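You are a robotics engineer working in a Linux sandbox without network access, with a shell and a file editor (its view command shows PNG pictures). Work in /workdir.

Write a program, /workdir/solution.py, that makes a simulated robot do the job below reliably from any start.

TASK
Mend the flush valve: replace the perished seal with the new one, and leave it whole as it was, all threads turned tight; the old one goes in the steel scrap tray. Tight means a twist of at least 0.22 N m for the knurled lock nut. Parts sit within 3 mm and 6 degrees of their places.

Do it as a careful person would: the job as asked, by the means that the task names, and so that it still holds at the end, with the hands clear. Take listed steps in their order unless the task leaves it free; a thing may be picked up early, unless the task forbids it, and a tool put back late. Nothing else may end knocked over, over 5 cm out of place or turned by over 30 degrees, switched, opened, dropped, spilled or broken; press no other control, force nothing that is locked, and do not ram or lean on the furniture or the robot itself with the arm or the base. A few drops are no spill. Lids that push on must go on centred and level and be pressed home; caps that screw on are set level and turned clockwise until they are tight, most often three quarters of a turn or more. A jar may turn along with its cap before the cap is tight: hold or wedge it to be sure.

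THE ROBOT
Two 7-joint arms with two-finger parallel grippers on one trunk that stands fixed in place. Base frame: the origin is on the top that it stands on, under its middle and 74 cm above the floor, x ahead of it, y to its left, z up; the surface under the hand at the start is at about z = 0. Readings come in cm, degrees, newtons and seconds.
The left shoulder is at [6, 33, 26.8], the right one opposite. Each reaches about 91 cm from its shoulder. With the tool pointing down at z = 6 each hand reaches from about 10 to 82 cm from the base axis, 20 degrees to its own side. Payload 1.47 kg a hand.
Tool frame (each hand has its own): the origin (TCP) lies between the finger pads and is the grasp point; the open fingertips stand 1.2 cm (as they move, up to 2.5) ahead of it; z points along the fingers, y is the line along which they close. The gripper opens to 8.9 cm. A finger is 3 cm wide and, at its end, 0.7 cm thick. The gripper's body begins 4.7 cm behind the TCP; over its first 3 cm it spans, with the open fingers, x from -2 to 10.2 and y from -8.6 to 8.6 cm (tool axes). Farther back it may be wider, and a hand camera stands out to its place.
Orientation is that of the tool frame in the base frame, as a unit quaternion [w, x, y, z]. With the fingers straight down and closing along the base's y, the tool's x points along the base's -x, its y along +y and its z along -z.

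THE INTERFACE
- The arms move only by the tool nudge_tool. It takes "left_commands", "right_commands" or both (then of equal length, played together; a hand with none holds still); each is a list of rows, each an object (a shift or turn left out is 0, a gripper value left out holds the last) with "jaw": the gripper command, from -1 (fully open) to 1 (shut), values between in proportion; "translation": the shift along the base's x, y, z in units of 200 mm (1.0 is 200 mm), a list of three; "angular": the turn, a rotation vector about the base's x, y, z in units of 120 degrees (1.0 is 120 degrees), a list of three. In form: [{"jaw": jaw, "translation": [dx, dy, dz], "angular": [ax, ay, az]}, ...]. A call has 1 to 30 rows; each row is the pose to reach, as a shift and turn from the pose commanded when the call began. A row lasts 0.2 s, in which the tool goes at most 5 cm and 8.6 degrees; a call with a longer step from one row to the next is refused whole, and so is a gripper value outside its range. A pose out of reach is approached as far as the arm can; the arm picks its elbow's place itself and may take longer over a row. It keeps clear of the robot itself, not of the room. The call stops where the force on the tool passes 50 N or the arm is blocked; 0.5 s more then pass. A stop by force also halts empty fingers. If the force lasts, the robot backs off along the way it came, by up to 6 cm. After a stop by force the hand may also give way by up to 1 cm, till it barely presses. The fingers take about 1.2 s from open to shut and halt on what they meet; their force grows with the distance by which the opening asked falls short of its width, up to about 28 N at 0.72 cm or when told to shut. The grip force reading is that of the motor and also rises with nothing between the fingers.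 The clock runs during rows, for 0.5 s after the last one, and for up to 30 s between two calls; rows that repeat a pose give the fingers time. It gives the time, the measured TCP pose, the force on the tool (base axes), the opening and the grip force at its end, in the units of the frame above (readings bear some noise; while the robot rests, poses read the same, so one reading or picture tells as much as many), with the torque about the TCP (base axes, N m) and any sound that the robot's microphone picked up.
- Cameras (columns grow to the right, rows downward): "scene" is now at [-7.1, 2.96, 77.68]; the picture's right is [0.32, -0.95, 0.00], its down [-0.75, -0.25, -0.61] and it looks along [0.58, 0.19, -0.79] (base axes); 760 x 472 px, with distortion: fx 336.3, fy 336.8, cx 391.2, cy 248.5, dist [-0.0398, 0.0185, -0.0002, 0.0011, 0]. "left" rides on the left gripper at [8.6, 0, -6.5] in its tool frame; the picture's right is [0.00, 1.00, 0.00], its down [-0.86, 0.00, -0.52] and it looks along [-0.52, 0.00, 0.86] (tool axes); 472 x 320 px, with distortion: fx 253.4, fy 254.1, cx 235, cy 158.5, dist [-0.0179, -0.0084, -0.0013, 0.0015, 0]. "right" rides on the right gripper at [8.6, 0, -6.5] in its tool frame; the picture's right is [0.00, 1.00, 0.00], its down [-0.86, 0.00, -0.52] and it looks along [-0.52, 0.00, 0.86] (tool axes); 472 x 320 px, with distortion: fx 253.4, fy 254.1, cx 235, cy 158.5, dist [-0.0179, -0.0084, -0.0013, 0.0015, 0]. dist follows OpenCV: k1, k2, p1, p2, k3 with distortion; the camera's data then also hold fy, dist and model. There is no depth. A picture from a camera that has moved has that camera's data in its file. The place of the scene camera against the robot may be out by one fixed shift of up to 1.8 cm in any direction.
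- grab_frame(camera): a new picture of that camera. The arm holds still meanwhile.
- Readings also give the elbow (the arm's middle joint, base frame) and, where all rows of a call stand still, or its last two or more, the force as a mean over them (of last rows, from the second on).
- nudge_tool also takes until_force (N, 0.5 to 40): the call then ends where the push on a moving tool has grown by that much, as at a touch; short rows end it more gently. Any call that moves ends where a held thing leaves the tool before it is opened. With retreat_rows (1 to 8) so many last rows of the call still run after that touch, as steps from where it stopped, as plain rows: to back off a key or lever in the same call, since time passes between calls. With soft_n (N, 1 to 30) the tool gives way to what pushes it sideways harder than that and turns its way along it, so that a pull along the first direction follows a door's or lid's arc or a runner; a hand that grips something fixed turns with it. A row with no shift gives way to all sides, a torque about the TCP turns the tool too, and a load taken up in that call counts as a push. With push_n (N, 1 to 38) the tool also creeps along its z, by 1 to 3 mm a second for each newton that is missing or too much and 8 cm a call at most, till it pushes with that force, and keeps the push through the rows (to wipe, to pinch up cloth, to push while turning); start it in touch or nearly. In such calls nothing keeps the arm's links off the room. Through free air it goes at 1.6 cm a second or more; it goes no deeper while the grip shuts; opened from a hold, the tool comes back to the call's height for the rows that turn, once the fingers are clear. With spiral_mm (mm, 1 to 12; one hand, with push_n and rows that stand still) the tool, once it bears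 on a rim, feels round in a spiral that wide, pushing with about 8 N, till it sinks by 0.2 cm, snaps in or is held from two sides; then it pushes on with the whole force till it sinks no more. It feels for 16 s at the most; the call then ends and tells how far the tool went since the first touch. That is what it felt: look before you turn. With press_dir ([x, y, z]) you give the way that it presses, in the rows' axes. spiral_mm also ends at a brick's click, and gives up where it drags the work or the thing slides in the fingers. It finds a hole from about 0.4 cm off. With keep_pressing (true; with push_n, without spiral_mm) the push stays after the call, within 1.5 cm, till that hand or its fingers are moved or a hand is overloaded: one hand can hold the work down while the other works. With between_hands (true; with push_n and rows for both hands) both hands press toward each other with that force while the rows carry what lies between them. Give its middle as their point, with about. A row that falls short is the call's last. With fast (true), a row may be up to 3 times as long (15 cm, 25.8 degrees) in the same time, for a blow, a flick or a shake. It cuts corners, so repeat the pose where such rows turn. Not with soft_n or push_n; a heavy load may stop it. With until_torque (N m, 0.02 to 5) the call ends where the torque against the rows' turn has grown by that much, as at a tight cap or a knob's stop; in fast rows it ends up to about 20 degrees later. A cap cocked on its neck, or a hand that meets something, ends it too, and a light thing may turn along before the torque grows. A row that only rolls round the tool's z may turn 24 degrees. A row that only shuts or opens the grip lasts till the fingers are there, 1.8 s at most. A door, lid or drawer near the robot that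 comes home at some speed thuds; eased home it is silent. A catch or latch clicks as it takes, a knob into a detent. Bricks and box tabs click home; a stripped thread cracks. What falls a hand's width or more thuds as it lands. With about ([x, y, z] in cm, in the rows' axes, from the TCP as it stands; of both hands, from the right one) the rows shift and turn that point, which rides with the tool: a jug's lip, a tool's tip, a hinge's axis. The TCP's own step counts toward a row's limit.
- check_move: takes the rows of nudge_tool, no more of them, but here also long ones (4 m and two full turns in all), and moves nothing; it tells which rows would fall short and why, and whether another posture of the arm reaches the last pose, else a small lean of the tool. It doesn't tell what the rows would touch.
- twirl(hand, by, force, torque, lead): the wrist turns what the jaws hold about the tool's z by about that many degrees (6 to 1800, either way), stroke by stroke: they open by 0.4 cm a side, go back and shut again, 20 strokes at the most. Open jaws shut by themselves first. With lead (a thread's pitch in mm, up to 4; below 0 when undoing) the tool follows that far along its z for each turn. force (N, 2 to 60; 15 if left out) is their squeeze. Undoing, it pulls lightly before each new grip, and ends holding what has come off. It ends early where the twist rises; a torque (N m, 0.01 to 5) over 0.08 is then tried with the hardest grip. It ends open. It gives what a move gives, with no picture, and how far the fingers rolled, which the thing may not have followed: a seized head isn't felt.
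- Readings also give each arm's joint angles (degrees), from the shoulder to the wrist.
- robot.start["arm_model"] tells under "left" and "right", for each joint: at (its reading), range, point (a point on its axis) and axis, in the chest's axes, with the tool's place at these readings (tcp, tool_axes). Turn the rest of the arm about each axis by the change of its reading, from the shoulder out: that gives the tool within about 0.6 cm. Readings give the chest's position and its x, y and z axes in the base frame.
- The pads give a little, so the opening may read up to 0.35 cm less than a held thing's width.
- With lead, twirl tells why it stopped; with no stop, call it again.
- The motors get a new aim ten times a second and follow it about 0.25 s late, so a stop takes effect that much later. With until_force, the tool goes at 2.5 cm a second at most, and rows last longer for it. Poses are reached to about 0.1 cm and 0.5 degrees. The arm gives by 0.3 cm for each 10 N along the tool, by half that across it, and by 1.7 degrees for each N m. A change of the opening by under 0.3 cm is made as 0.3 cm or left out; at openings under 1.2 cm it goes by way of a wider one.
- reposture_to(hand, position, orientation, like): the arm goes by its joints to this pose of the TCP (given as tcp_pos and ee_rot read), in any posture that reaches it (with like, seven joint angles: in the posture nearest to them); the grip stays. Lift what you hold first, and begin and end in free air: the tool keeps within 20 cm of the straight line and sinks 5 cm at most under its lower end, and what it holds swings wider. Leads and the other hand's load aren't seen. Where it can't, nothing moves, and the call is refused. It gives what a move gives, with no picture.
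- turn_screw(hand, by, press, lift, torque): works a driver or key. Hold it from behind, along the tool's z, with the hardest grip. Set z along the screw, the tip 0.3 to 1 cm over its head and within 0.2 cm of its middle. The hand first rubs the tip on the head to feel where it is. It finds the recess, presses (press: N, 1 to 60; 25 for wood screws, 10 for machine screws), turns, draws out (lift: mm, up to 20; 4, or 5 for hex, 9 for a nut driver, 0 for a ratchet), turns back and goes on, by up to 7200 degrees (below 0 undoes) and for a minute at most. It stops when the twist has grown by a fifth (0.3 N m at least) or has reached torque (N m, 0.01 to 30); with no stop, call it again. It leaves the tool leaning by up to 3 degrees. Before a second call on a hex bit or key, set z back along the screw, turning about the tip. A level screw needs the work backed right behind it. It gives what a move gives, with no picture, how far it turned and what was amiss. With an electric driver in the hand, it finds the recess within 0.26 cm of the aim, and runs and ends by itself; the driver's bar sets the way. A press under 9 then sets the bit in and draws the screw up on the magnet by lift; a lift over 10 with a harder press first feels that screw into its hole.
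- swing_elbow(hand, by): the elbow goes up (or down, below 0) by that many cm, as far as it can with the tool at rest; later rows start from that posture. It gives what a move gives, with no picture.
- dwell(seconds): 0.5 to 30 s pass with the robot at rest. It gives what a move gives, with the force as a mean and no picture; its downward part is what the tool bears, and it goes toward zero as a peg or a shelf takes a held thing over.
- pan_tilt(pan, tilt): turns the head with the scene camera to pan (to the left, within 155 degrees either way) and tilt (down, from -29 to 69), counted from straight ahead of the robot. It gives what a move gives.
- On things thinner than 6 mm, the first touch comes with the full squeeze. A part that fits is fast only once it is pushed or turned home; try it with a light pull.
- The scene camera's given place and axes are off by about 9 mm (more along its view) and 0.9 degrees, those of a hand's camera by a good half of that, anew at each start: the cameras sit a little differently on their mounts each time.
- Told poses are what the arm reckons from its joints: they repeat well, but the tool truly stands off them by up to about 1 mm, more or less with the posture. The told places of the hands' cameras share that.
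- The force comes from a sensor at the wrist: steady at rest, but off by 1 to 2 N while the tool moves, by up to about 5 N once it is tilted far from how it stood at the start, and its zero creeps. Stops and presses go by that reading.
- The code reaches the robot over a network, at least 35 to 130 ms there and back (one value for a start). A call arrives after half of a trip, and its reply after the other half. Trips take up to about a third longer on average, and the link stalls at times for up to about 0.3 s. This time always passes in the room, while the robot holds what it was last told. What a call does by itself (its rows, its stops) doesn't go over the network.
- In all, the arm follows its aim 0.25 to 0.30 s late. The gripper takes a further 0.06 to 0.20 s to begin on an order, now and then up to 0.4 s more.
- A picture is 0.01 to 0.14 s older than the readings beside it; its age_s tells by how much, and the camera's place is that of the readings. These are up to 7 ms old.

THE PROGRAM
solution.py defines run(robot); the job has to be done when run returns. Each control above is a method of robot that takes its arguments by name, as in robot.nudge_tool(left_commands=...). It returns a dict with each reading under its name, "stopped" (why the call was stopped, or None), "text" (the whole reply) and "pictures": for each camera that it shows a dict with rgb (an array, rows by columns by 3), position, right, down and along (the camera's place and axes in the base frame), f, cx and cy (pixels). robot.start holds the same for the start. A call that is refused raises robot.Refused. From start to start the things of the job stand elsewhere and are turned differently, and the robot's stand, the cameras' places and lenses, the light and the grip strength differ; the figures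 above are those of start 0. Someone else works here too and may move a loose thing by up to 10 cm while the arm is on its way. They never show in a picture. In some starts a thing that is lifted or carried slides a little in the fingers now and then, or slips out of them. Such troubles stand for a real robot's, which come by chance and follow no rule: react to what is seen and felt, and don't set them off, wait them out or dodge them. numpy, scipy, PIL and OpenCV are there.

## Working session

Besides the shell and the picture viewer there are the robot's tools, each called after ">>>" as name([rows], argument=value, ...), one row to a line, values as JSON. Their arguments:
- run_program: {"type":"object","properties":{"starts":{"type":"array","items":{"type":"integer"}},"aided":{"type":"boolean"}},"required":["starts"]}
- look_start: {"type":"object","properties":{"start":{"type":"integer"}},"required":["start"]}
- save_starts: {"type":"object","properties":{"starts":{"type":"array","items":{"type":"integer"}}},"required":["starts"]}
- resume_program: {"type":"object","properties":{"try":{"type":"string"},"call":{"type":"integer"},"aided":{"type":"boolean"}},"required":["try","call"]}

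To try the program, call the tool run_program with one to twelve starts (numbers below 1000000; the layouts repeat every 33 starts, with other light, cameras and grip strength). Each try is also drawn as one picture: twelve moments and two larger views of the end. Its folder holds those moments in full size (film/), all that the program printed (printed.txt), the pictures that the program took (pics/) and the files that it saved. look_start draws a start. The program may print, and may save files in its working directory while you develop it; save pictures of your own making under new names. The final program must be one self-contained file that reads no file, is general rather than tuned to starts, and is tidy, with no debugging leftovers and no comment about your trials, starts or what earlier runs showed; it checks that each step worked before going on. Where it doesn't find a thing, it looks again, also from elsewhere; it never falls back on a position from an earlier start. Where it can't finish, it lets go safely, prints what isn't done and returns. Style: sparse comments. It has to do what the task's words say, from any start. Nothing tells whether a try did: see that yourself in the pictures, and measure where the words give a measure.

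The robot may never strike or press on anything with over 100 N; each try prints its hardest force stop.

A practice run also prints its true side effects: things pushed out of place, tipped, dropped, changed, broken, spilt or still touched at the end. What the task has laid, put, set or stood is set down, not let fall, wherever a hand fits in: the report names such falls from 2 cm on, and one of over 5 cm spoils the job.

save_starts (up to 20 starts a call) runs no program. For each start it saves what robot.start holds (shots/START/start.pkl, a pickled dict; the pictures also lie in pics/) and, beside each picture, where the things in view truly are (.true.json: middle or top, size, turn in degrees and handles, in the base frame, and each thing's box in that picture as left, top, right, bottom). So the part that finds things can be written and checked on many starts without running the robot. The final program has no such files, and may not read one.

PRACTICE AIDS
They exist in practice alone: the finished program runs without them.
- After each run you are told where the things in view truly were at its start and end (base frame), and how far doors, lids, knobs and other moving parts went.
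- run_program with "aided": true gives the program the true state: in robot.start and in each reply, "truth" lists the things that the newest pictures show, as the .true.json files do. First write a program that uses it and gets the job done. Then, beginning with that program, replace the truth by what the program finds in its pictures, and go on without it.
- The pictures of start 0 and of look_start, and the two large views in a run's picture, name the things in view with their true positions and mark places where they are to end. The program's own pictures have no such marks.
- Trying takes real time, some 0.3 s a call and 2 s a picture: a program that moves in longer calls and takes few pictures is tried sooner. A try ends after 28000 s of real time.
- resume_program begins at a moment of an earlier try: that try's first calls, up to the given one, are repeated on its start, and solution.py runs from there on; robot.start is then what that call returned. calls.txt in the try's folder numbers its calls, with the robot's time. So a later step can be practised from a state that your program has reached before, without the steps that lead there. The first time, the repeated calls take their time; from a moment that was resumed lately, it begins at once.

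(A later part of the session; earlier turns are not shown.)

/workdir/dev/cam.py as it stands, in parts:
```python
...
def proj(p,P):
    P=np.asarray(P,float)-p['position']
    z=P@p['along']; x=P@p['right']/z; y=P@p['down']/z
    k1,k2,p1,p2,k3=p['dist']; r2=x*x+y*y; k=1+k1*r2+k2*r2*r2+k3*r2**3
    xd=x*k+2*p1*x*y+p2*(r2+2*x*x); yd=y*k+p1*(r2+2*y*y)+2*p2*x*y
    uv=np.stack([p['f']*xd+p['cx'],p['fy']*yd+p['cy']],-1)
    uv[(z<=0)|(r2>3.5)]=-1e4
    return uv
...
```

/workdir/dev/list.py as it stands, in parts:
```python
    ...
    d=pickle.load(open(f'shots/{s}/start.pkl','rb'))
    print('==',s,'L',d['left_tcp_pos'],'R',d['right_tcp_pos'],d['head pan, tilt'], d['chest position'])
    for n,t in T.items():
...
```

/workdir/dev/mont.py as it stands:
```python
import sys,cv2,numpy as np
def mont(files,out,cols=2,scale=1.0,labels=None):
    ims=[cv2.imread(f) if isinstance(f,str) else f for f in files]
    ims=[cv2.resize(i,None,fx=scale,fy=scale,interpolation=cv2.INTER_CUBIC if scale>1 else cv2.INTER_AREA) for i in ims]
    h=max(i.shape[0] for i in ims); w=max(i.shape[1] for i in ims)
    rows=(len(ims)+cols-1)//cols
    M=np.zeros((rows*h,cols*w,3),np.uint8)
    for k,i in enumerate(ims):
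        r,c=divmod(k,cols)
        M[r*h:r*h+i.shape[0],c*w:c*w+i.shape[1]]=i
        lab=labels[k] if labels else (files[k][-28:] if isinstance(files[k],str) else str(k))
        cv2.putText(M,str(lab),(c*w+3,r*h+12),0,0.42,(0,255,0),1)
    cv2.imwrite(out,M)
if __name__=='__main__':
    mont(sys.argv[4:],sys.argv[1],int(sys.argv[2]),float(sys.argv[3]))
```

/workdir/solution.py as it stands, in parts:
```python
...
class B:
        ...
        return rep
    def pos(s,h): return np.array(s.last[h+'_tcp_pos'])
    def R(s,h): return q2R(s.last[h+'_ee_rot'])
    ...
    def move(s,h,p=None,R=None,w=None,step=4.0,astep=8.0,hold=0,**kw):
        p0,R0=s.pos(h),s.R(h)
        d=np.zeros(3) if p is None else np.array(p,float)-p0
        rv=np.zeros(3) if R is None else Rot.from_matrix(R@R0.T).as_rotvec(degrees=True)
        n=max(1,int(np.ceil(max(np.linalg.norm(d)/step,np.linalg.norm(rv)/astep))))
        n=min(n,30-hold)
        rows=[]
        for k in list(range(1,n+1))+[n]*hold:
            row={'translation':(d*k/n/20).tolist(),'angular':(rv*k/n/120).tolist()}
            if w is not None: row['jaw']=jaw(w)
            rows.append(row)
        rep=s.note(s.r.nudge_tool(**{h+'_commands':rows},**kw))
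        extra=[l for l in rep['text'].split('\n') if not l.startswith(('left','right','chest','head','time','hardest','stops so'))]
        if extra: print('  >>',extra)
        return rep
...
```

View /tmp/m.png

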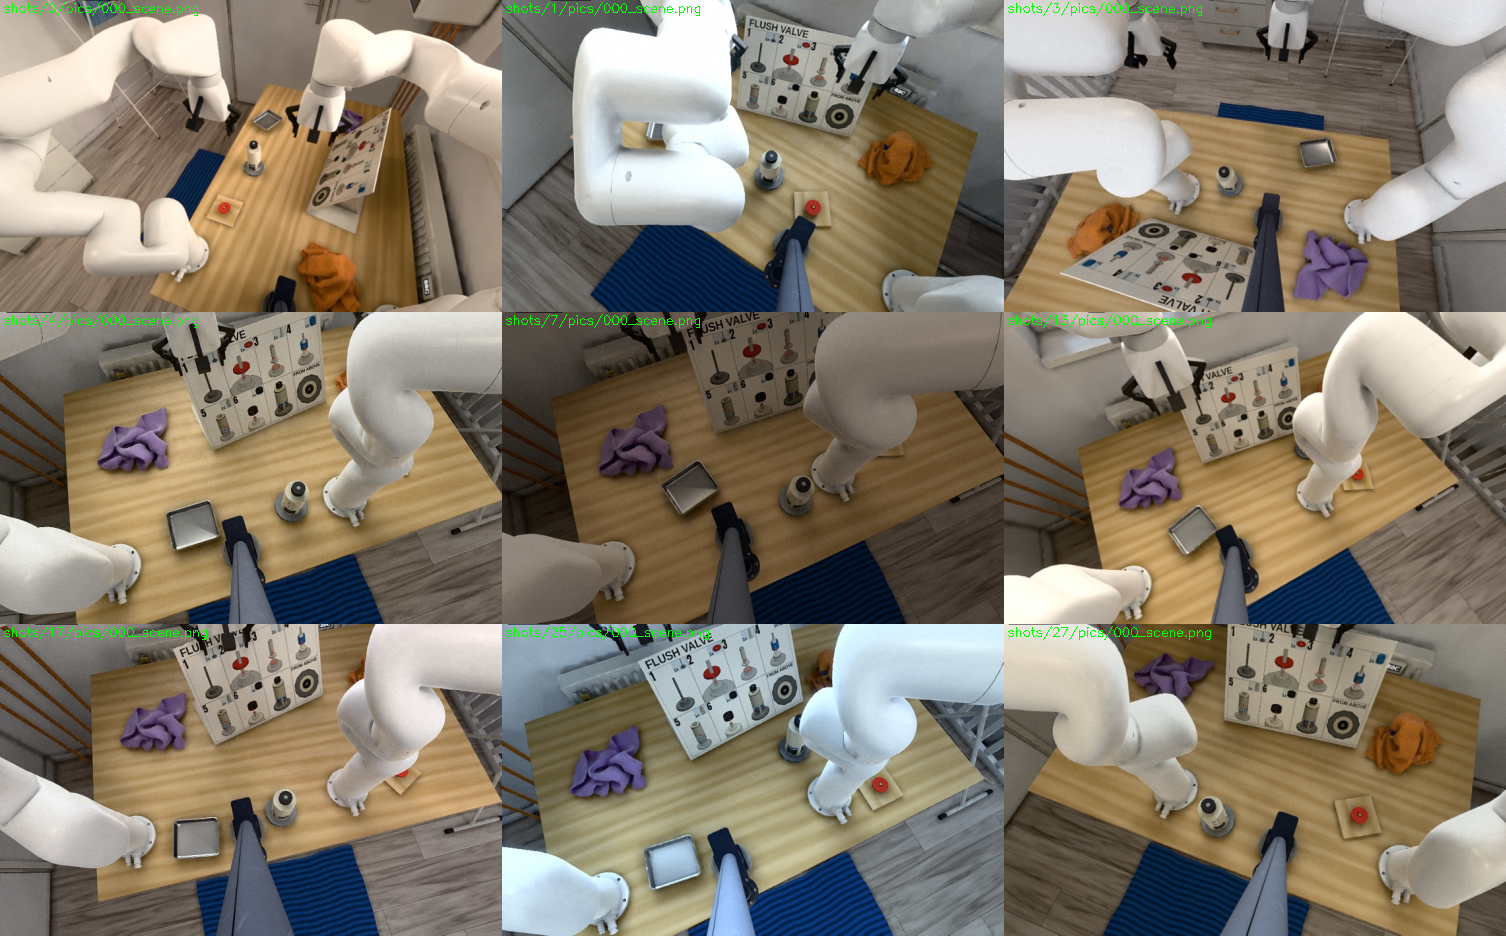

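```bash
cd /workdir; grep -l reposture runs/*/calls.txt; for f in $(grep -l reposture runs/*/calls.txt); do grep -B1 -A1 reposture $f | cut -c1-300; done; ls runs/017_start0 runs/018_start12; head -c 1500 runs/018_start12/calls.txt; grep -n "reposture" -A3 dev/e*.py | head -40
```

```text
runs/015_start0/calls.txt
runs/016_start0/calls.txt
runs/017_start0/calls.txt
178 195.3 s nudge_tool
179 198.9 s reposture_to
180 200.4 s nudge_tool
178 195.3 s nudge_tool
179 198.9 s reposture_to
180 200.4 s nudge_tool
178 195.3 s nudge_tool
179 198.9 s reposture_to
180 200.4 s nudge_tool
runs/017_start0:
calls.txt
film
film.png
h1.pkl
h1.png
h2.pkl
h2.png
n0.pkl
n0.png
n0b.pkl
n0b.png
n1.pkl
n1.png
n2.pkl
n2.png
n3.pkl
n3.png
p.pkl
p.png
pics
printed.txt
q.pkl
q.png
r0.pkl
r0.png
r1.pkl
r1.png
r2.pkl
r2.png
r3.pkl
r3.png
r4.pkl
r4.png
r5.pkl
r5.png
r6.pkl
r6.png
r7.pkl
r7.png
s2.pkl
s2.png
solution.py
t2.pkl
t2.png
t4.pkl
t4.png

runs/018_start12:
calls.txt
film
film.png
pics
printed.txt
solution.py
x.pkl
x.png
1 1.2 s nudge_tool
2 3.1 s nudge_tool
3 3.2 s grab_frame
4 4.2 s nudge_tool
5 6.4 s nudge_tool
6 6.6 s grab_frame
7 7.5 s nudge_tool
8 8.5 s nudge_tool
9 9.5 s nudge_tool
10 9.6 s grab_frame
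11 10.5 s nudge_tool
12 11.5 s nudge_tool
13 12.6 s nudge_tool
14 12.7 s grab_frame
15 13.6 s nudge_tool
16 14.6 s nudge_tool
17 15.7 s nudge_tool
18 15.8 s grab_frame
19 16.6 s nudge_tool
20 17.7 s nudge_tool
21 18.7 s nudge_tool
22 18.8 s grab_frame
23 19.6 s nudge_tool
24 20.5 s nudge_tool
25 20.6 s grab_frame
26 21.4 s nudge_tool
27 22.3 s nudge_tool
28 22.4 s grab_frame
29 23.2 s nudge_tool
30 24.1 s nudge_tool
31 24.2 s grab_frame
dev/e5.py:23:            rep=robot.reposture_to(hand=L,position=(s+[0,0,24]).tolist(),orientation=R2q(T)); b.note(rep); print(az,rep['text'][-400:]); b.show(L); break
dev/e5.py-24-        except robot.Refused as e: print(az,e)
--
dev/e7.py:14:    rep=robot.reposture_to(hand=L,position=(s+[0,0,26]).tolist(),orientation=R2q(T),like=[-13,-30,0,130,0,30,0]); b.note(rep); b.show(L)
dev/e7.py-15-    b.move(L,s+off+8*Z,T); b.pic(L,'n0'); b.show(L)
dev/e7.py-16-    b.move(L,s+off+2.25*Z,T,step=0.5,until_force=3); st('n1','new'); b.pic(L,'n1')
dev/e7.py-17-    b.grip(L,0); st('n2','new','board'); b.pic(L,'n2')
```

```bash
cd /workdir; python3 dev/mont.py /tmp/m.png 2 1 shots/{17,3}/pics/000_scene.png shots/{5,1}/pics/000_scene.png
```

```text
(no output)
```

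View /tmp/m.png

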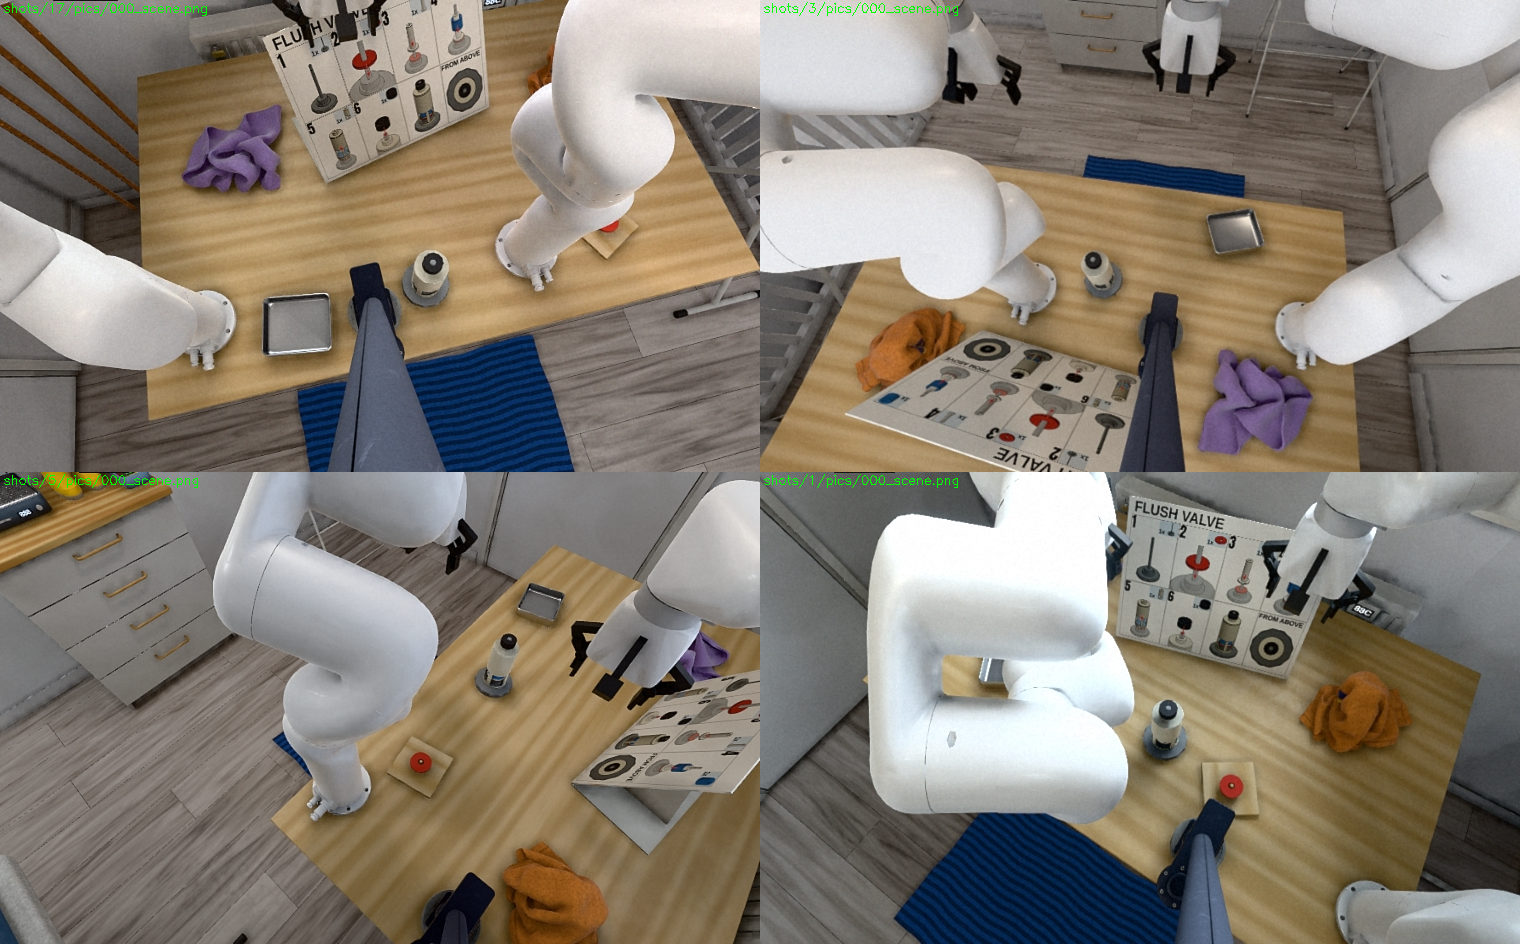

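```bash
mkdir -p /workdir/src; cd /workdir; cat > dev/k0.py <<'E'
import pickle,numpy as np,cv2,sys
sys.path.insert(0,'dev')
from cam import proj
from scipy.spatial.transform import Rotation as Rot
def zero_model(s,h):
    m=s['arm_model'][h]; C=np.array(s['chest axes']).T; c=np.array(s['chest position'])
    P=np.array(m['point'])@C.T+c; A=np.array(m['axis'])@C.T; q=np.array(m['at'])
    t=C@np.array(m['tcp'])+c; X=C@np.array(m['tool_axes']).T
    A/=np.linalg.norm(A,axis=1)[:,None]
    for i in range(6,-1,-1):
        R=Rot.from_rotvec(-q[i]*A[i],degrees=True).as_matrix()
        P[i+1:]=(P[i+1:]-P[i])@R.T+P[i]; A[i+1:]=A[i+1:]@R.T; t=R@(t-P[i])+P[i]; X=R@X
    return P,A,t,X
np.set_printoptions(precision=2,suppress=True)
if __name__=='__main__':
  for st in (0,17):
    s=pickle.load(open(f'shots/{st}/start.pkl','rb'))
    for h in('left','right'):
        P,A,t,X=zero_model(s,h); print(h); print(np.hstack([P,A]),t,X)
  for st in range(33):
    if st==26: continue
    s=pickle.load(open(f'shots/{st}/start.pkl','rb')); print(st,np.round(s['left_joint angles']),np.round(s['right_joint angles']),np.round(s['left_elbow']),np.round(s['right_elbow']))
E
python3 dev/k0.py
```

```text
left
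[[  6.01  32.99  26.8    0.     0.    -1.  ]
 [  6.01  32.99  26.8    0.     1.     0.  ]
 [  6.01  32.99  56.1    0.    -0.    -1.  ]
 [ 11.27  32.99  56.11   0.     1.    -0.  ]
 [  3.52  32.99  90.36   0.    -0.    -1.  ]
 [  3.52  32.99  90.36   0.     1.    -0.  ]
 [ -4.08  32.99 100.06   0.    -0.    -1.  ]] [ -4.08  33.   115.04] [[-1. -0. -0.]
 [ 0. -1.  0.]
 [-0.  0.  1.]]
right
[[  5.99 -33.01  26.8    0.     0.     1.  ]
 [  5.99 -33.01  26.8    0.     1.     0.  ]
 [  5.99 -33.02  56.1    0.    -0.     1.  ]
 [ 11.24 -33.01  56.1    0.     1.    -0.  ]
 [  3.49 -33.01  90.36   0.    -0.     1.  ]
 [  3.49 -33.01  90.36   0.     1.     0.  ]
 [ -4.11 -33.   100.06   0.    -0.     1.  ]] [ -4.1  -33.   115.04] [[-1. -0.  0.]
 [ 0. -1. -0.]
 [ 0. -0.  1.]]
left
[[  6.    33.    26.79   0.     0.    -1.  ]
 [  6.    33.    26.79  -0.     1.     0.  ]
 [  6.    32.99  56.1    0.    -0.    -1.  ]
 [ 11.25  33.    56.09  -0.     1.    -0.  ]
 [  3.49  33.    90.34   0.    -0.    -1.  ]
 [  3.49  33.    90.34  -0.     1.    -0.  ]
 [ -4.11  33.   100.04   0.    -0.    -1.  ]] [ -4.11  33.   115.02] [[-1.  0. -0.]
 [-0. -1.  0.]
 [-0.  0.  1.]]
right
[[  6.   -33.    26.79   0.     0.     1.  ]
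 [  6.   -33.    26.79   0.     1.     0.  ]
 [  6.   -33.    56.1   -0.    -0.     1.  ]
 [ 11.25 -33.    56.09  -0.     1.     0.  ]
 [  3.5  -33.    90.34  -0.     0.     1.  ]
 [  3.5  -33.    90.34  -0.     1.     0.  ]
 [ -4.1  -33.   100.05   0.    -0.     1.  ]] [ -4.09 -33.   115.03] [[-1.  0.  0.]
 [-0. -1. -0.]
 [ 0. -0.  1.]]
0 [  54.  -48.  -31.  129.  -22.   95. -149.] [  43.    3.    5.   92.   -0.   84. -132.] [-3. 50. 50.] [ 11. -28.  56.]
1 [-48. -55.  20. 148.  16.  85. 143.] [  46.    6.    4.  101.   -0.   73. -130.] [-7. 16. 48.] [ 11. -27.  55.]
2 [-66. -15.  41. 122.  10.  70. 151.] [  31.    9.    9.   85.   -1.   86. -140.] [ 8. 28. 56.] [ 14. -27.  55.]
3 [-54. -32.  32. 133.  17.  75. 150.] [  34.   11.    9.   94.   -2.   76. -138.] [ 2. 22. 54.] [ 14. -26.  55.]
4 [  43.    2.    4.  104.   -0.   74. -132.] [-75. -23.  43. 128.  16.  70. 140.] [10. 28. 56.] [  7. -24.  55.]
5 [-69. -27.  45. 118.  19.  82. 150.] [  44.    2.    4.  103.   -0.   75. -132.] [ 6. 22. 55.] [ 10. -28.  56.]
6 [-52. -26.  41. 126.  18.  75. 161.] [  48.  -19.  -11.  120.   -4.   79. -142.] [ 3. 23. 55.] [  4. -37.  56.]
7 [  44.    4.    5.  101.   -0.   75. -131.] [-62. -29.  36. 126.  17.  79. 148.] [11. 28. 56.] [  4. -22.  54.]
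8 [  58.  -32.  -45.  126.  -23.   79. -157.] [  39.  -12.   -0.  120.   -0.   72. -141.] [ 3. 46. 54.] [  5. -34.  57.]
9 [-62. -31.  47. 124.  22.  79. 155.] [  26.    9.   14.   85.   -2.   87. -140.] [ 4. 21. 54.] [ 14. -28.  55.]
10 [-55. -24.  42. 124.  17.  75. 160.] [  41.  -13.   -2.  116.   -0.   77. -141.] [ 4. 24. 55.] [  5. -34.  56.]
11 [  65.  -41.  -39.  131.  -24.   84. -143.] [  11.   -2.   21.  112.    1.   70. -148.] [ 2. 49. 52.] [ 10. -30.  56.]
12 [-61. -28.  35. 117.  16.  86. 150.] [  27.    4.    9.   91.   -0.   86. -144.] [ 4. 23. 55.] [ 12. -29.  56.]
13 [  48.   -5.    6.  100.    1.   85. -126.] [-80. -15.  -8. 122.  -2.  74.  93.] [ 7. 31. 56.] [  5. -30.  56.]
14 [  49.  -37.  -29.  132.  -17.   82. -152.] [   5.   14.   29.   81.   -7.   87. -146.] [-1. 45. 53.] [ 17. -30.  54.]
15 [  30.   11.   13.   83.   -2.   86. -138.] [-64. -24.  28. 126.  11.  76. 140.] [15. 27. 55.] [  5. -25.  55.]
16 [-76. -12.  57. 112.  10.  75. 159.] [   4.   22.   31.   85.  -11.   77. -144.] [ 9. 29. 56.] [ 21. -29.  52.]
17 [  44.    4.    5.  100.   -0.   76. -131.] [-69. -24.  36. 126.  14.  74. 141.] [11. 28. 56.] [  6. -24.  55.]
18 [  44.    4.    6.  102.   -0.   73. -131.] [-58. -28.  18. 119.   8.  88. 137.] [11. 28. 56.] [  2. -24.  55.]
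19 [  45.    6.    5.   93.   -0.   82. -130.] [-62. -29.  39. 130.  18.  74. 148.] [11. 27. 55.] [  4. -22.  54.]
20 [  25.   12.   18.   96.   -4.   73. -136.] [-51. -19.  12. 113.   4.  86. 140.] [15. 27. 54.] [  4. -29.  56.]
21 [  34.   10.    8.   90.   -1.   80. -138.] [-80. -15.  -8. 120.  -2.  75.  93.] [14. 27. 55.] [  5. -30.  56.]
22 [  56.  -36.  -33.  131.  -19.   81. -148.] [  38.  -11.    2.  110.    0.   80. -141.] [ 1. 46. 53.] [  6. -33.  57.]
23 [  58.  -39.  -45.  128.  -27.   83. -156.] [  34.   12.    8.   90.   -2.   79. -137.] [ 1. 48. 52.] [ 15. -26.  55.]
24 [-33. -30.  24. 129.  12.  79. 166.] [  37.   -7.    4.  110.    0.   77. -138.] [-2. 25. 55.] [  7. -32.  57.]
25 [  31.   12.   12.   86.   -2.   82. -137.] [-59. -24.  22. 122.   9.  80. 140.] [15. 26. 54.] [  4. -26.  55.]
27 [-41. -26.  20. 130.   9.  75. 155.] [  41.   18.    6.   86.   -2.   76. -133.] [ 1. 26. 55.] [ 16. -23.  53.]
28 [  55.  -46.  -32.  132.  -23.   89. -148.] [  46.  -16.   -8.  119.   -2.   77. -141.] [-2. 49. 50.] [  5. -36.  56.]
29 [-41. -37.  21. 125.  13.  90. 157.] [  26.    5.   12.   91.   -1.   84. -142.] [-3. 23. 53.] [ 13. -29.  56.]
30 [  69.  -34.  -43.  132.  -23.   75. -142.] [  54.  -18.  -16.  124.   -5.   73. -140.] [ 5. 46. 53.] [  5. -37.  56.]
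31 [-31. -23.  19. 123.   8.  78. 165.] [  36.   13.    7.   94.   -2.   72. -136.] [ 1. 28. 56.] [ 15. -25.  54.]
32 [-48. -29.  32. 122.  15.  82. 159.] [  29.    7.   10.   98.   -1.   75. -141.] [ 1. 24. 55.] [ 13. -28.  55.]
```

```bash
cd /workdir; cat > dev/k1.py <<'E'
import pickle,numpy as np,cv2,sys
sys.path.insert(0,'dev')
from cam import proj
from k0 import zero_model,Rot
from mont import mont
def frames(P,A,q):
    out=[(np.eye(3),np.zeros(3))]
    for i in range(7):
        R0,t0=out[-1]; R=Rot.from_rotvec(q[i]*A[i],degrees=True).as_matrix()
        out.append((R0@R,t0+R0@(P[i]-R@P[i])))
    return out
# link, x,y,z (from shoulder, zero pose), r
S=[(0,0,0,-24,6.5),(0,0,0,-17,5),(1,0,0,-9,5.2),(1,0,0,0,5.5),(2,0,-6,0,5.5),(2,0,-6,6,5),(2,0,-3,12,5),(2,0,0,17,5),(3,0,0,22,5),(3,5.25,0,29.3,5.5),
   (4,5.25,6,29.3,5.5),(4,1,4,35,5),(4,-2.5,0,42,4.8),(5,-2.5,0,49,4.6),(5,-2.5,-3,56,4.6),(5,-2.5,-5,63.5,4.6),(6,-2.5,0,63.5,4.6),(6,-10.1,0,63.5,4.6),(6,-10.1,0,70,4.4)]
ims=[]
for st in map(int,sys.argv[1:]):
    s=pickle.load(open(f'shots/{st}/start.pkl','rb')); p=s['pictures']['scene']; im=cv2.resize(p['rgb'][:,:,::-1],None,fx=1,fy=1).copy()
    for h in('left','right'):
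        P,A,t,X=zero_model(s,h); F=frames(P,A,s[h+'_joint angles'])
        for l,x,y,z,r in S:
            c=F[l][0]@(P[0]+[x,y,z])+F[l][1]; d=c-p['position']; D=np.linalg.norm(d); d/=D
            u=np.cross(d,[0,0,1.]);u/=np.linalg.norm(u);v=np.cross(d,u);a=np.linspace(0,2*np.pi,30)[:,None]
            uv=proj(p,c+r*(u*np.cos(a)+v*np.sin(a)))
            if (uv<-9000).any(): continue
            cv2.polylines(im,[uv.astype(np.int32)],1,[(0,0,0),(0,0,255),(0,200,0),(255,0,0),(0,200,255),(255,0,255),(255,255,0)][l],1)
    ims.append(im)
mont(ims,'/tmp/m.png',2,1)
E
python3 dev/k1.py 0 5 1 17 13 27
```

```text
(no output)
```

View /tmp/m.png

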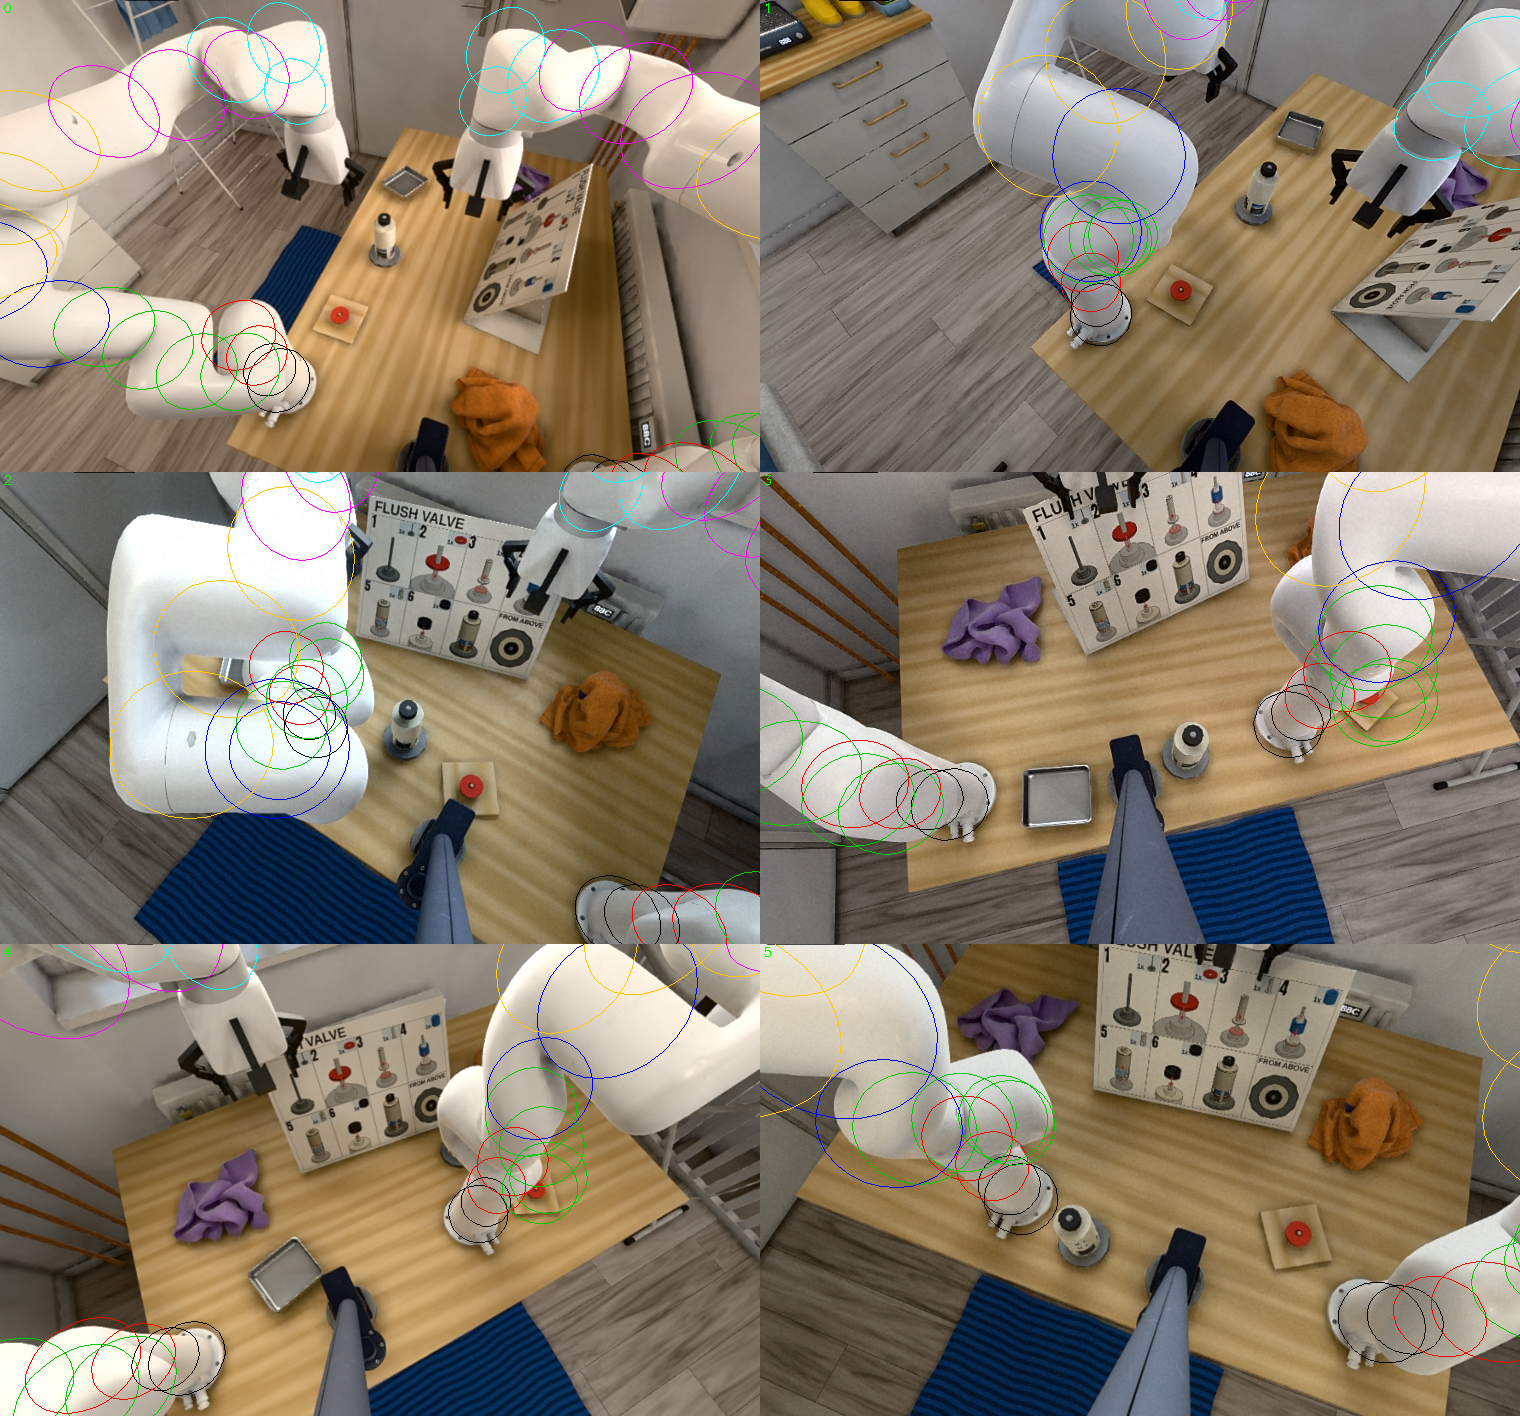

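```bash
cd /workdir; cat > dev/k2.py <<'E'
import pickle,numpy as np,cv2,sys,os
sys.path.insert(0,'dev')
from cam import proj
from k0 import zero_model,Rot
from mont import mont
def frames(P,A,q):
    out=[(np.eye(3),np.zeros(3))]
    for i in range(7):
        R0,t0=out[-1]; R=Rot.from_rotvec(q[i]*A[i],degrees=True).as_matrix()
        out.append((R0@R,t0+R0@(P[i]-R@P[i])))
    return out
rng={1:(-14,9),2:(-9,22),3:(14,38),4:(20,50),5:(42,72),6:(55,74)}
g=np.arange(-18,18.1,1.)
G={l:np.stack(np.meshgrid(g,g,np.arange(*rng[l],1.),indexing='ij'),-1) for l in rng}
bg={l:np.zeros(G[l].shape[:3]) for l in rng}; n={l:np.zeros(G[l].shape[:3]) for l in rng}
for st in range(33):
    if st==26: continue
    s=pickle.load(open(f'shots/{st}/start.pkl','rb')); p=s['pictures']['scene']
    im=cv2.GaussianBlur(p['rgb'],(0,0),1).astype(float); mx=im.max(2); mn=im.min(2)
    top=np.percentile(mn,90)
    m=((mx-mn)/(mx+1)>0.33)|(mn<0.55*top)
    for h in('left','right'):
        P,A,t,X=zero_model(s,h); F=frames(P,A,s[h+'_joint angles'])
        for l in rng:
            W=(P[0]+G[l]*[1,-1 if h=='left' else 1,1])@F[l][0].T+F[l][1]
            uv=np.round(proj(p,W)).astype(int); ok=(uv[...,0]>=0)&(uv[...,0]<760)&(uv[...,1]>=0)&(uv[...,1]<472)
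            n[l]+=ok; bg[l]+=ok&m[uv[...,1].clip(0,471),uv[...,0].clip(0,759)]
ims=[];lab=[]
for l in rng:
    f=(bg[l]+1)/(n[l]+2)
    f[n[l]<6]=1
    for ax,name in((1,'xz'),(0,'yz')):
        a=np.clip(255-f.min(ax)*800,0,255).astype(np.uint8).T[::-1]
        a=cv2.cvtColor(cv2.resize(a,None,fx=7,fy=7,interpolation=cv2.INTER_NEAREST),cv2.COLOR_GRAY2BGR)
        for v in range(-15,16,5): cv2.line(a,(int((v+18.5)*7),0),(int((v+18.5)*7),999),(0,0,255) if v==0 else (0,160,0),1)
        for z in range(-15,80,5):
            y=int((rng[l][1]-0.5-z)*7); cv2.line(a,(0,y),(999,y),(0,160,0),1); cv2.putText(a,str(z),(0,y),0,0.35,(255,0,255))
        ims.append(a);lab.append('   L%d %s'%(l,name))
mont(ims,'/tmp/m.png',6,1,lab)
E
python3 dev/k2.py
```

```text
(no output)
```

View /tmp/m.png

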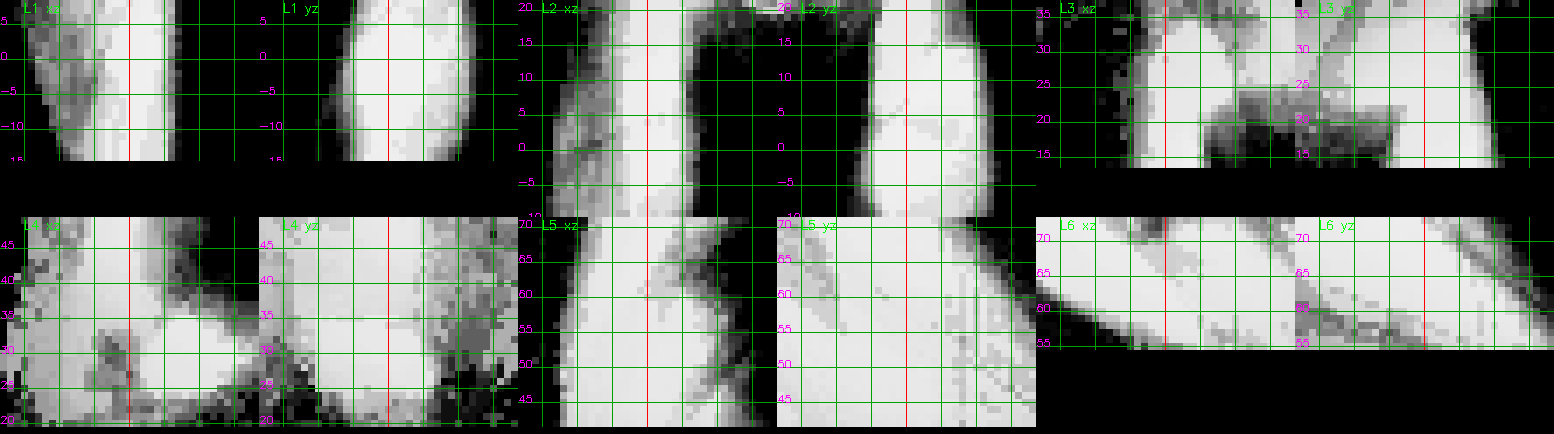

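```bash
cd /workdir; cat > src/a_geom.py <<'E'
"""Replaces the seal of a flush valve: strips the valve, swaps the seal, rebuilds it and tightens the nut."""
import cv2
import numpy as np
from scipy import ndimage, optimize
from scipy.spatial.transform import Rotation

# Lengths are in cm, angles in degrees, forces in N.
UP = np.array([0.0, 0.0, 1.0])
HANDS = ("left", "right")


class Failed(Exception):
    pass


def turn(vector):
    return Rotation.from_rotvec(vector, degrees=True).as_matrix()


def turn_between(r0, r1):
    return Rotation.from_matrix(r1 @ np.swapaxes(r0, -1, -2)).as_rotvec(degrees=True)


def from_quat(q):
    return Rotation.from_quat([q[1], q[2], q[3], q[0]]).as_matrix()


def to_quat(r):
    x, y, z, w = Rotation.from_matrix(r).as_quat()
    return [float(w), float(x), float(y), float(z)]


def hand_axes(azimuth, pitch=90.0):
    """Fingers point toward azimuth and down by pitch; the camera trails behind and under them."""
    a, p = np.radians(np.broadcast_arrays(azimuth, pitch))
    z = np.stack([np.cos(a) * np.cos(p), np.sin(a) * np.cos(p), -np.sin(p)], -1)
    x = -np.stack([np.cos(a) * np.sin(p), np.sin(a) * np.sin(p), np.cos(p)], -1)
    return np.stack([x, np.cross(z, x), z], -1)


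def azimuth_of(r):
    return float(np.degrees(np.arctan2(-r[0, 1], r[1, 1])))


def wrap(angle):
    return (angle + 180.0) % 360.0 - 180.0


def at(xy, z):
    return np.array([xy[0], xy[1], z], float)


def norm(v):
    return np.linalg.norm(v, axis=-1)
E
cat > src/b_arm.py <<'E'


class Kinematics:
    """One arm as a chain of turns about the axes of its straight-up posture."""

    def __init__(self, start, hand):
        model = start["arm_model"][hand]
        chest, origin = np.array(start["chest axes"]).T, np.array(start["chest position"])
        points = np.array(model["point"]) @ chest.T + origin
        axes = np.array(model["axis"]) @ chest.T
        axes /= norm(axes)[:, None]
        tcp, tool = chest @ model["tcp"] + origin, chest @ np.array(model["tool_axes"]).T
        for i in range(6, -1, -1):
            r = turn(-model["at"][i] * axes[i])
            points[i + 1:] = (points[i + 1:] - points[i]) @ r.T + points[i]
            axes[i + 1:] = axes[i + 1:] @ r.T
            tcp, tool = r @ (tcp - points[i]) + points[i], r @ tool
        self.points, self.axes, self.tcp = points, axes, tcp
        self.tool = Rotation.from_matrix(tool).as_matrix()
        self.low, self.high = np.array(model["range"]).T
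        self.shoulder, self.side = points[0], float(np.sign(axes[0, 2]))
        self.cross = np.array([np.cross(np.eye(3), a) for a in axes])

    def frames(self, q):
        angle = np.radians(q)[..., None, None]
        steps = np.eye(3) + np.sin(angle) * self.cross + (1 - np.cos(angle)) * (self.cross @ self.cross)
        shifts = self.points - (steps @ self.points[:, :, None])[..., 0]
        rs = np.empty(q.shape[:-1] + (8, 3, 3))
        ts = np.zeros(q.shape[:-1] + (8, 3))
        rs[..., 0, :, :] = np.eye(3)
        for i in range(7):
            r = rs[..., i, :, :]
            rs[..., i + 1, :, :] = r @ steps[..., i, :, :]
            ts[..., i + 1, :] = ts[..., i, :] + (r @ shifts[..., i, :, None])[..., 0]
        return rs, ts

    def pose(self, q):
        rs, ts = self.frames(np.asarray(q, float))
        return rs[..., 7, :, :] @ self.tcp + ts[..., 7, :], rs[..., 7, :, :] @ self.tool

    def solve(self, q, p, r, rounds=25, swivel=None):
        """Damped least squares from postures q to poses (p, r); swivel is the third joint's wanted angle."""
        q = np.array(q, float)
        for k in range(rounds + 1):
            rs, ts = self.frames(q)
            tcp = rs[:, 7] @ self.tcp + ts[:, 7]
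            error = np.hstack([(p - tcp) / 30, np.radians(turn_between(rs[:, 7] @ self.tool, r))])
            if k == rounds or (swivel is None and np.abs(error).max() < 1e-3):
                return q, norm(error) < 5e-3
            axes = (rs[:, :7] @ self.axes[:, :, None])[..., 0]
            points = (rs[:, :7] @ self.points[:, :, None])[..., 0] + ts[:, :7]
            jac = np.concatenate([np.cross(axes, tcp[:, None] - points) / 30, axes], -1).transpose(0, 2, 1)
            if swivel is not None:
                jac = np.concatenate([jac, np.broadcast_to(np.eye(7)[2], (len(q), 1, 7))], 1)
                error = np.hstack([error, np.radians(swivel - q[:, 2])[:, None]])
            gram = jac @ jac.transpose(0, 2, 1) + 1e-3 * np.eye(jac.shape[1])
            step = (jac.transpose(0, 2, 1) @ np.linalg.solve(gram, error[..., None]))[..., 0]
            step *= np.minimum(1, 0.5 / (np.abs(step).max(1, keepdims=True) + 1e-9))
            q = np.clip(q + np.degrees(step), self.low, self.high)
E
cat > dev/x1.py <<'E'

import pickle
def run(robot):
    K={h:Kinematics(robot.start,h) for h in HANDS}
    L=dict(robot.start)
    def note(rep):
        L.update(rep); return rep
    def extra(rep): return [l for l in rep['text'].split('\n') if not l.startswith(('left_','right_','chest','head','time','hardest','stops so'))]
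    def pic(c,name):
        p=note(robot.grab_frame(camera=c))['pictures'][c]
        p['q']={h:L[h+'_joint angles'] for h in HANDS}
        pickle.dump(p,open(name+'.pkl','wb')); cv2.imwrite(name+'.png',p['rgb'][:,:,::-1])
    def rp(h,q):
        q=np.array(q,float); p,r=K[h].pose(q); t=L['time']; q0=np.array(L[h+'_joint angles'])
        try: rep=note(robot.reposture_to(hand=h,position=p.tolist(),orientation=to_quat(r),like=q.tolist()))
        except robot.Refused as e: print('refused',e); return
        print('rp',h,'dt %.1f'%(L['time']-t),'dq',np.round(q-q0),'miss',np.round(np.array(L[h+'_joint angles'])-q,1),np.round(np.array(L[h+'_tcp_pos'])-p,2),extra(rep))
    def ik(h,p,r,sw=0,q7=0):
        k=K[h]; d=np.array(p)-k.shoulder; a=np.degrees(np.arctan2(d[1],d[0]))*k.side
        q,ok=k.solve(np.array([[a,-10,0,110,0,80,q7]]),np.array([p],float),r[None],40,swivel=np.array([sw])); assert ok[0],(p,q)
        return q[0]
    def nd(h,d,a=(0,0,0),n=2):
        t=L['time']; q0=np.array([L[h+'_joint angles']])
        q=q0; p0,r0=K[h].pose(q0[0])
        for k in range(1,n+1): q,ok=K[h].solve(q,(p0+np.array(d)*k/n)[None],(turn(np.array(a)*k/n)@r0)[None])
        rep=note(robot.nudge_tool(**{h+'_commands':[{'translation':(np.array(d)*k/n/20).tolist(),'angular':(np.array(a)*k/n/120).tolist()} for k in range(1,n+1)]}))
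        print('nd',d,a,n,'dt %.1f'%(L['time']-t),L[h+'_joint angles'],'pred',np.round(q[0],1).tolist(),extra(rep))
    h='left'
    rp(h,ik(h,[30,25,38],hand_axes(0),0,150))
    for k in range(2): nd(h,[0,0,-8]); nd(h,[0,0,8])
    rp(h,ik(h,[30,25,38],hand_axes(-120),40,0))
    for k in range(2): nd(h,[0,0,-8]); nd(h,[0,0,8])
    nd(h,[0,0,0],n=10); nd(h,[0,0,0],[0,0,100],5); nd(h,[0,0,0],[0,0,-100],5)
    rp(h,ik(h,[30,25,38],hand_axes(-120),-40,0))
    for k in range(2): nd(h,[0,0,-8]); nd(h,[0,0,8])
    nd(h,[0,20,0],n=5); nd(h,[-20,10,0],n=6)
    # side looks
    def look(p,tgt,name):
        d=np.array(tgt,float)-p; az=np.degrees(np.arctan2(d[1],d[0])); pit=np.degrees(np.arctan2(-d[2],np.hypot(*d[:2])))
        for up in (0,1):
            r=hand_axes(az,pit+31) if not up else hand_axes(az,pit-31)@turn([0,0,180])
            for sw in (0,30,-30):
              for q7 in (0,120,-120):
                try: q=ik(h,p,r,sw,q7)
                except AssertionError: continue
                rp(h,q); pic(h,name); return
        print('no look',name)
    look(np.array([30,10,38.]),[0,0,30],'m0')
    look(np.array([30,10,38.]),[0,0,10],'m1')
    look(np.array([30,10,42.]),[10,-35,45],'a0')
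    look(np.array([32,5,40.]),[35,-45,45],'a1')
    look(np.array([16,16,34.]),[0,0,12],'m2')
    for pan,tilt in ((-60,40),(60,40),(0,69)):
        t=L['time']; note(robot.pan_tilt(pan=pan,tilt=tilt)); print('pt',L['time']-t); pic('scene','s%d'%pan)
    rp(h,ik(h,[30,35,38],hand_axes(0),0,150))
    h='right'
    for p in ([4,-11,30],[10,-11,30],[14,0,30],[18,0,20],[12,10,30]):
        for az in (0,90,180,270):
            d=np.array(p)-L['right_tcp_pos']; a=turn_between(from_quat(L['right_ee_rot']),hand_axes(az))
            rep=robot.check_move(right_commands=[{'translation':(np.array([-12,25,5])/20).tolist()},{'translation':(d/20).tolist(),'angular':(a/120).tolist()}])
            print(p,az,rep['text'] if isinstance(rep,dict) else rep)
E
cat src/a_geom.py src/b_arm.py dev/x1.py > solution.py
```

```text
(no output)
```

>>> run_program(starts=[17], aided=true)

```text
start 17: the program crashed; ended at 0 s after 0 calls; force stops 0; side effects: none; picture: runs/019_start17/film.png
truly, at the start (base frame, cm): flush valve base middle [3.6, -11.0, 8.1], turned 178.0 degrees; new seal middle [7.2, -50.4, 2.3], turned -62.0 degrees; valve housing middle [3.6, -11.0, 7.8], turned 178.0 degrees; knurled lock nut middle [3.6, -11.0, 15.2], turned 178.0 degrees; scrap top [1.3, 14.8, 0.4], turned -99.0 degrees; valve leaflet middle [44.7, -13.5, 13.3], turned -75.0 degrees; small t-shirt middle [42.8, -56.1, 3.2], its own corners (two of the hem, then the upper outer ends) [[34.9, -56.5, 0.1], [42.1, -55.7, 0.1], [47.7, -65.9, 0.1], [37.3, -48.4, 0.1]], the middle of its top edge [51.2, -58.3, 0.5], 21% lying open; purple towel middle [40.8, 22.3, 1.8], its own corners [[38.6, 29.0, 0.3], [31.6, 14.3, 0.3], [52.6, 12.5, 0.3], [40.6, 27.7, 4.8]], 32%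 lying open; seal board middle [7.2, -50.4, 1.4], turned -62.0 degrees
truly, at the end (base frame, cm): flush valve base middle [3.6, -11.0, 8.1], turned 178.0 degrees; new seal middle [7.2, -50.4, 2.3], turned -62.0 degrees; valve housing middle [3.6, -11.0, 7.8], turned 178.0 degrees; knurled lock nut middle [3.6, -11.0, 15.2], turned 178.0 degrees; scrap top [1.3, 14.8, 0.4], turned -99.0 degrees; valve leaflet middle [44.7, -13.5, 13.3], turned -75.0 degrees; small t-shirt middle [42.8, -56.1, 3.2], its own corners (two of the hem, then the upper outer ends) [[34.9, -56.5, 0.1], [42.1, -55.7, 0.1], [47.7, -65.9, 0.1], [37.3, -48.4, 0.1]], the middle of its top edge [51.2, -58.3, 0.5], 21% lying open; purple towel middle [40.8, 22.3, 1.8], its own corners [[38.6, 29.0, 0.3], [31.6, 14.3, 0.3], [52.6, 12.5, 0.3], [40.6, 27.7, 4.8]], 32% lying open; seal board middle [7.2, -50.4, 1.4], turned -62.0 degrees
Traceback (most recent call last):
  File "solution.py", line 142, in run
    rp(h,ik(h,[30,25,38],hand_axes(0),0,150))
         ~~^^^^^^^^^^^^^^^^^^^^^^^^^^^^^^^^^
  File "solution.py", line 133, in ik
    q,ok=k.solve(np.array([[a,-10,0,110,0,80,q7]]),np.array([p],float),r[None],40,swivel=np.array([sw])); assert ok[0],(p,q)
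                                                                                                                 ~~^^^
AssertionError: ([30, 25, 38], array([[ 1.83546069e+01, -4.21339534e+01,  2.12887683e-02,
         1.27260282e+02,  3.04956812e-02,  9.48822144e+01,
         1.75000000e+02]]))
```

```bash
cd /workdir; python3 - <<'E'
s=open('src/b_arm.py').read()
s=s.replace("            q = np.clip(q + np.degrees(step), self.low, self.high)","            q += np.degrees(step)\n            q[:, :6] = np.clip(q[:, :6], self.low[:6], self.high[:6])")
open('src/b_arm.py','w').write(s)
s=open('dev/x1.py').read()
s=s.replace("assert ok[0],(p,q)\n","assert ok[0],(p,q)\n        q[0,6]=wrap(q[0,6])\n").replace("rp(h,ik(h,[30,25,38],hand_axes(0),0,150))","rp(h,ik(h,[30,25,38],hand_axes(-60),0,150))").replace("rp(h,ik(h,[30,35,38],hand_axes(0),0,150))","rp(h,ik(h,[30,35,38],hand_axes(-60),0,150))")
open('dev/x1.py','w').write(s)
E
cat src/a_geom.py src/b_arm.py dev/x1.py > solution.py
cat > dev/mock0.py <<'E'
import pickle,sys,numpy as np,os
sys.path.insert(0,'/workdir')
import solution as S
class M:
    class Refused(Exception): pass
    def __init__(s,st): s.start=pickle.load(open(f'/workdir/shots/{st}/start.pkl','rb'))
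    def __getattr__(s,n):
        def f(**k):
            d=dict(s.start) if n!='reposture_to' else {**s.start,k['hand']+'_joint angles':k['like']}
            if n=='reposture_to': print(np.round(k['like']))
            return d
        return f
os.chdir('/tmp'); S.run(M(17))
E
python3 dev/mock0.py | grep -v "^ *$" | cut -c1-150 | grep -E "^\[|no look|Error" | head -20
```

```text
[ 18. -42.   0. 127.  -0.  95. 138.]Traceback (most recent call last):
  File "/workdir/dev/mock0.py", line 13, in <module>
    os.chdir('/tmp'); S.run(M(17))
                      ~~~~~^^^^^^^
  File "/workdir/solution.py", line 146, in run
    rp(h,ik(h,[30,25,38],hand_axes(-120),40,0))
         ~~^^^^^^^^^^^^^^^^^^^^^^^^^^^^^^^^^^^
  File "/workdir/solution.py", line 134, in ik
    q,ok=k.solve(np.array([[a,-10,0,110,0,80,q7]]),np.array([p],float),r[None],40,swivel=np.array([sw])); assert ok[0],(p,q)
                                                                                                                 ~~^^^
AssertionError: ([30, 25, 38], array([[-78.36268439, -78.07845924,  39.66176993, 122.36132832,
         43.55005752, 121.77419276,  16.35027298]]))
```

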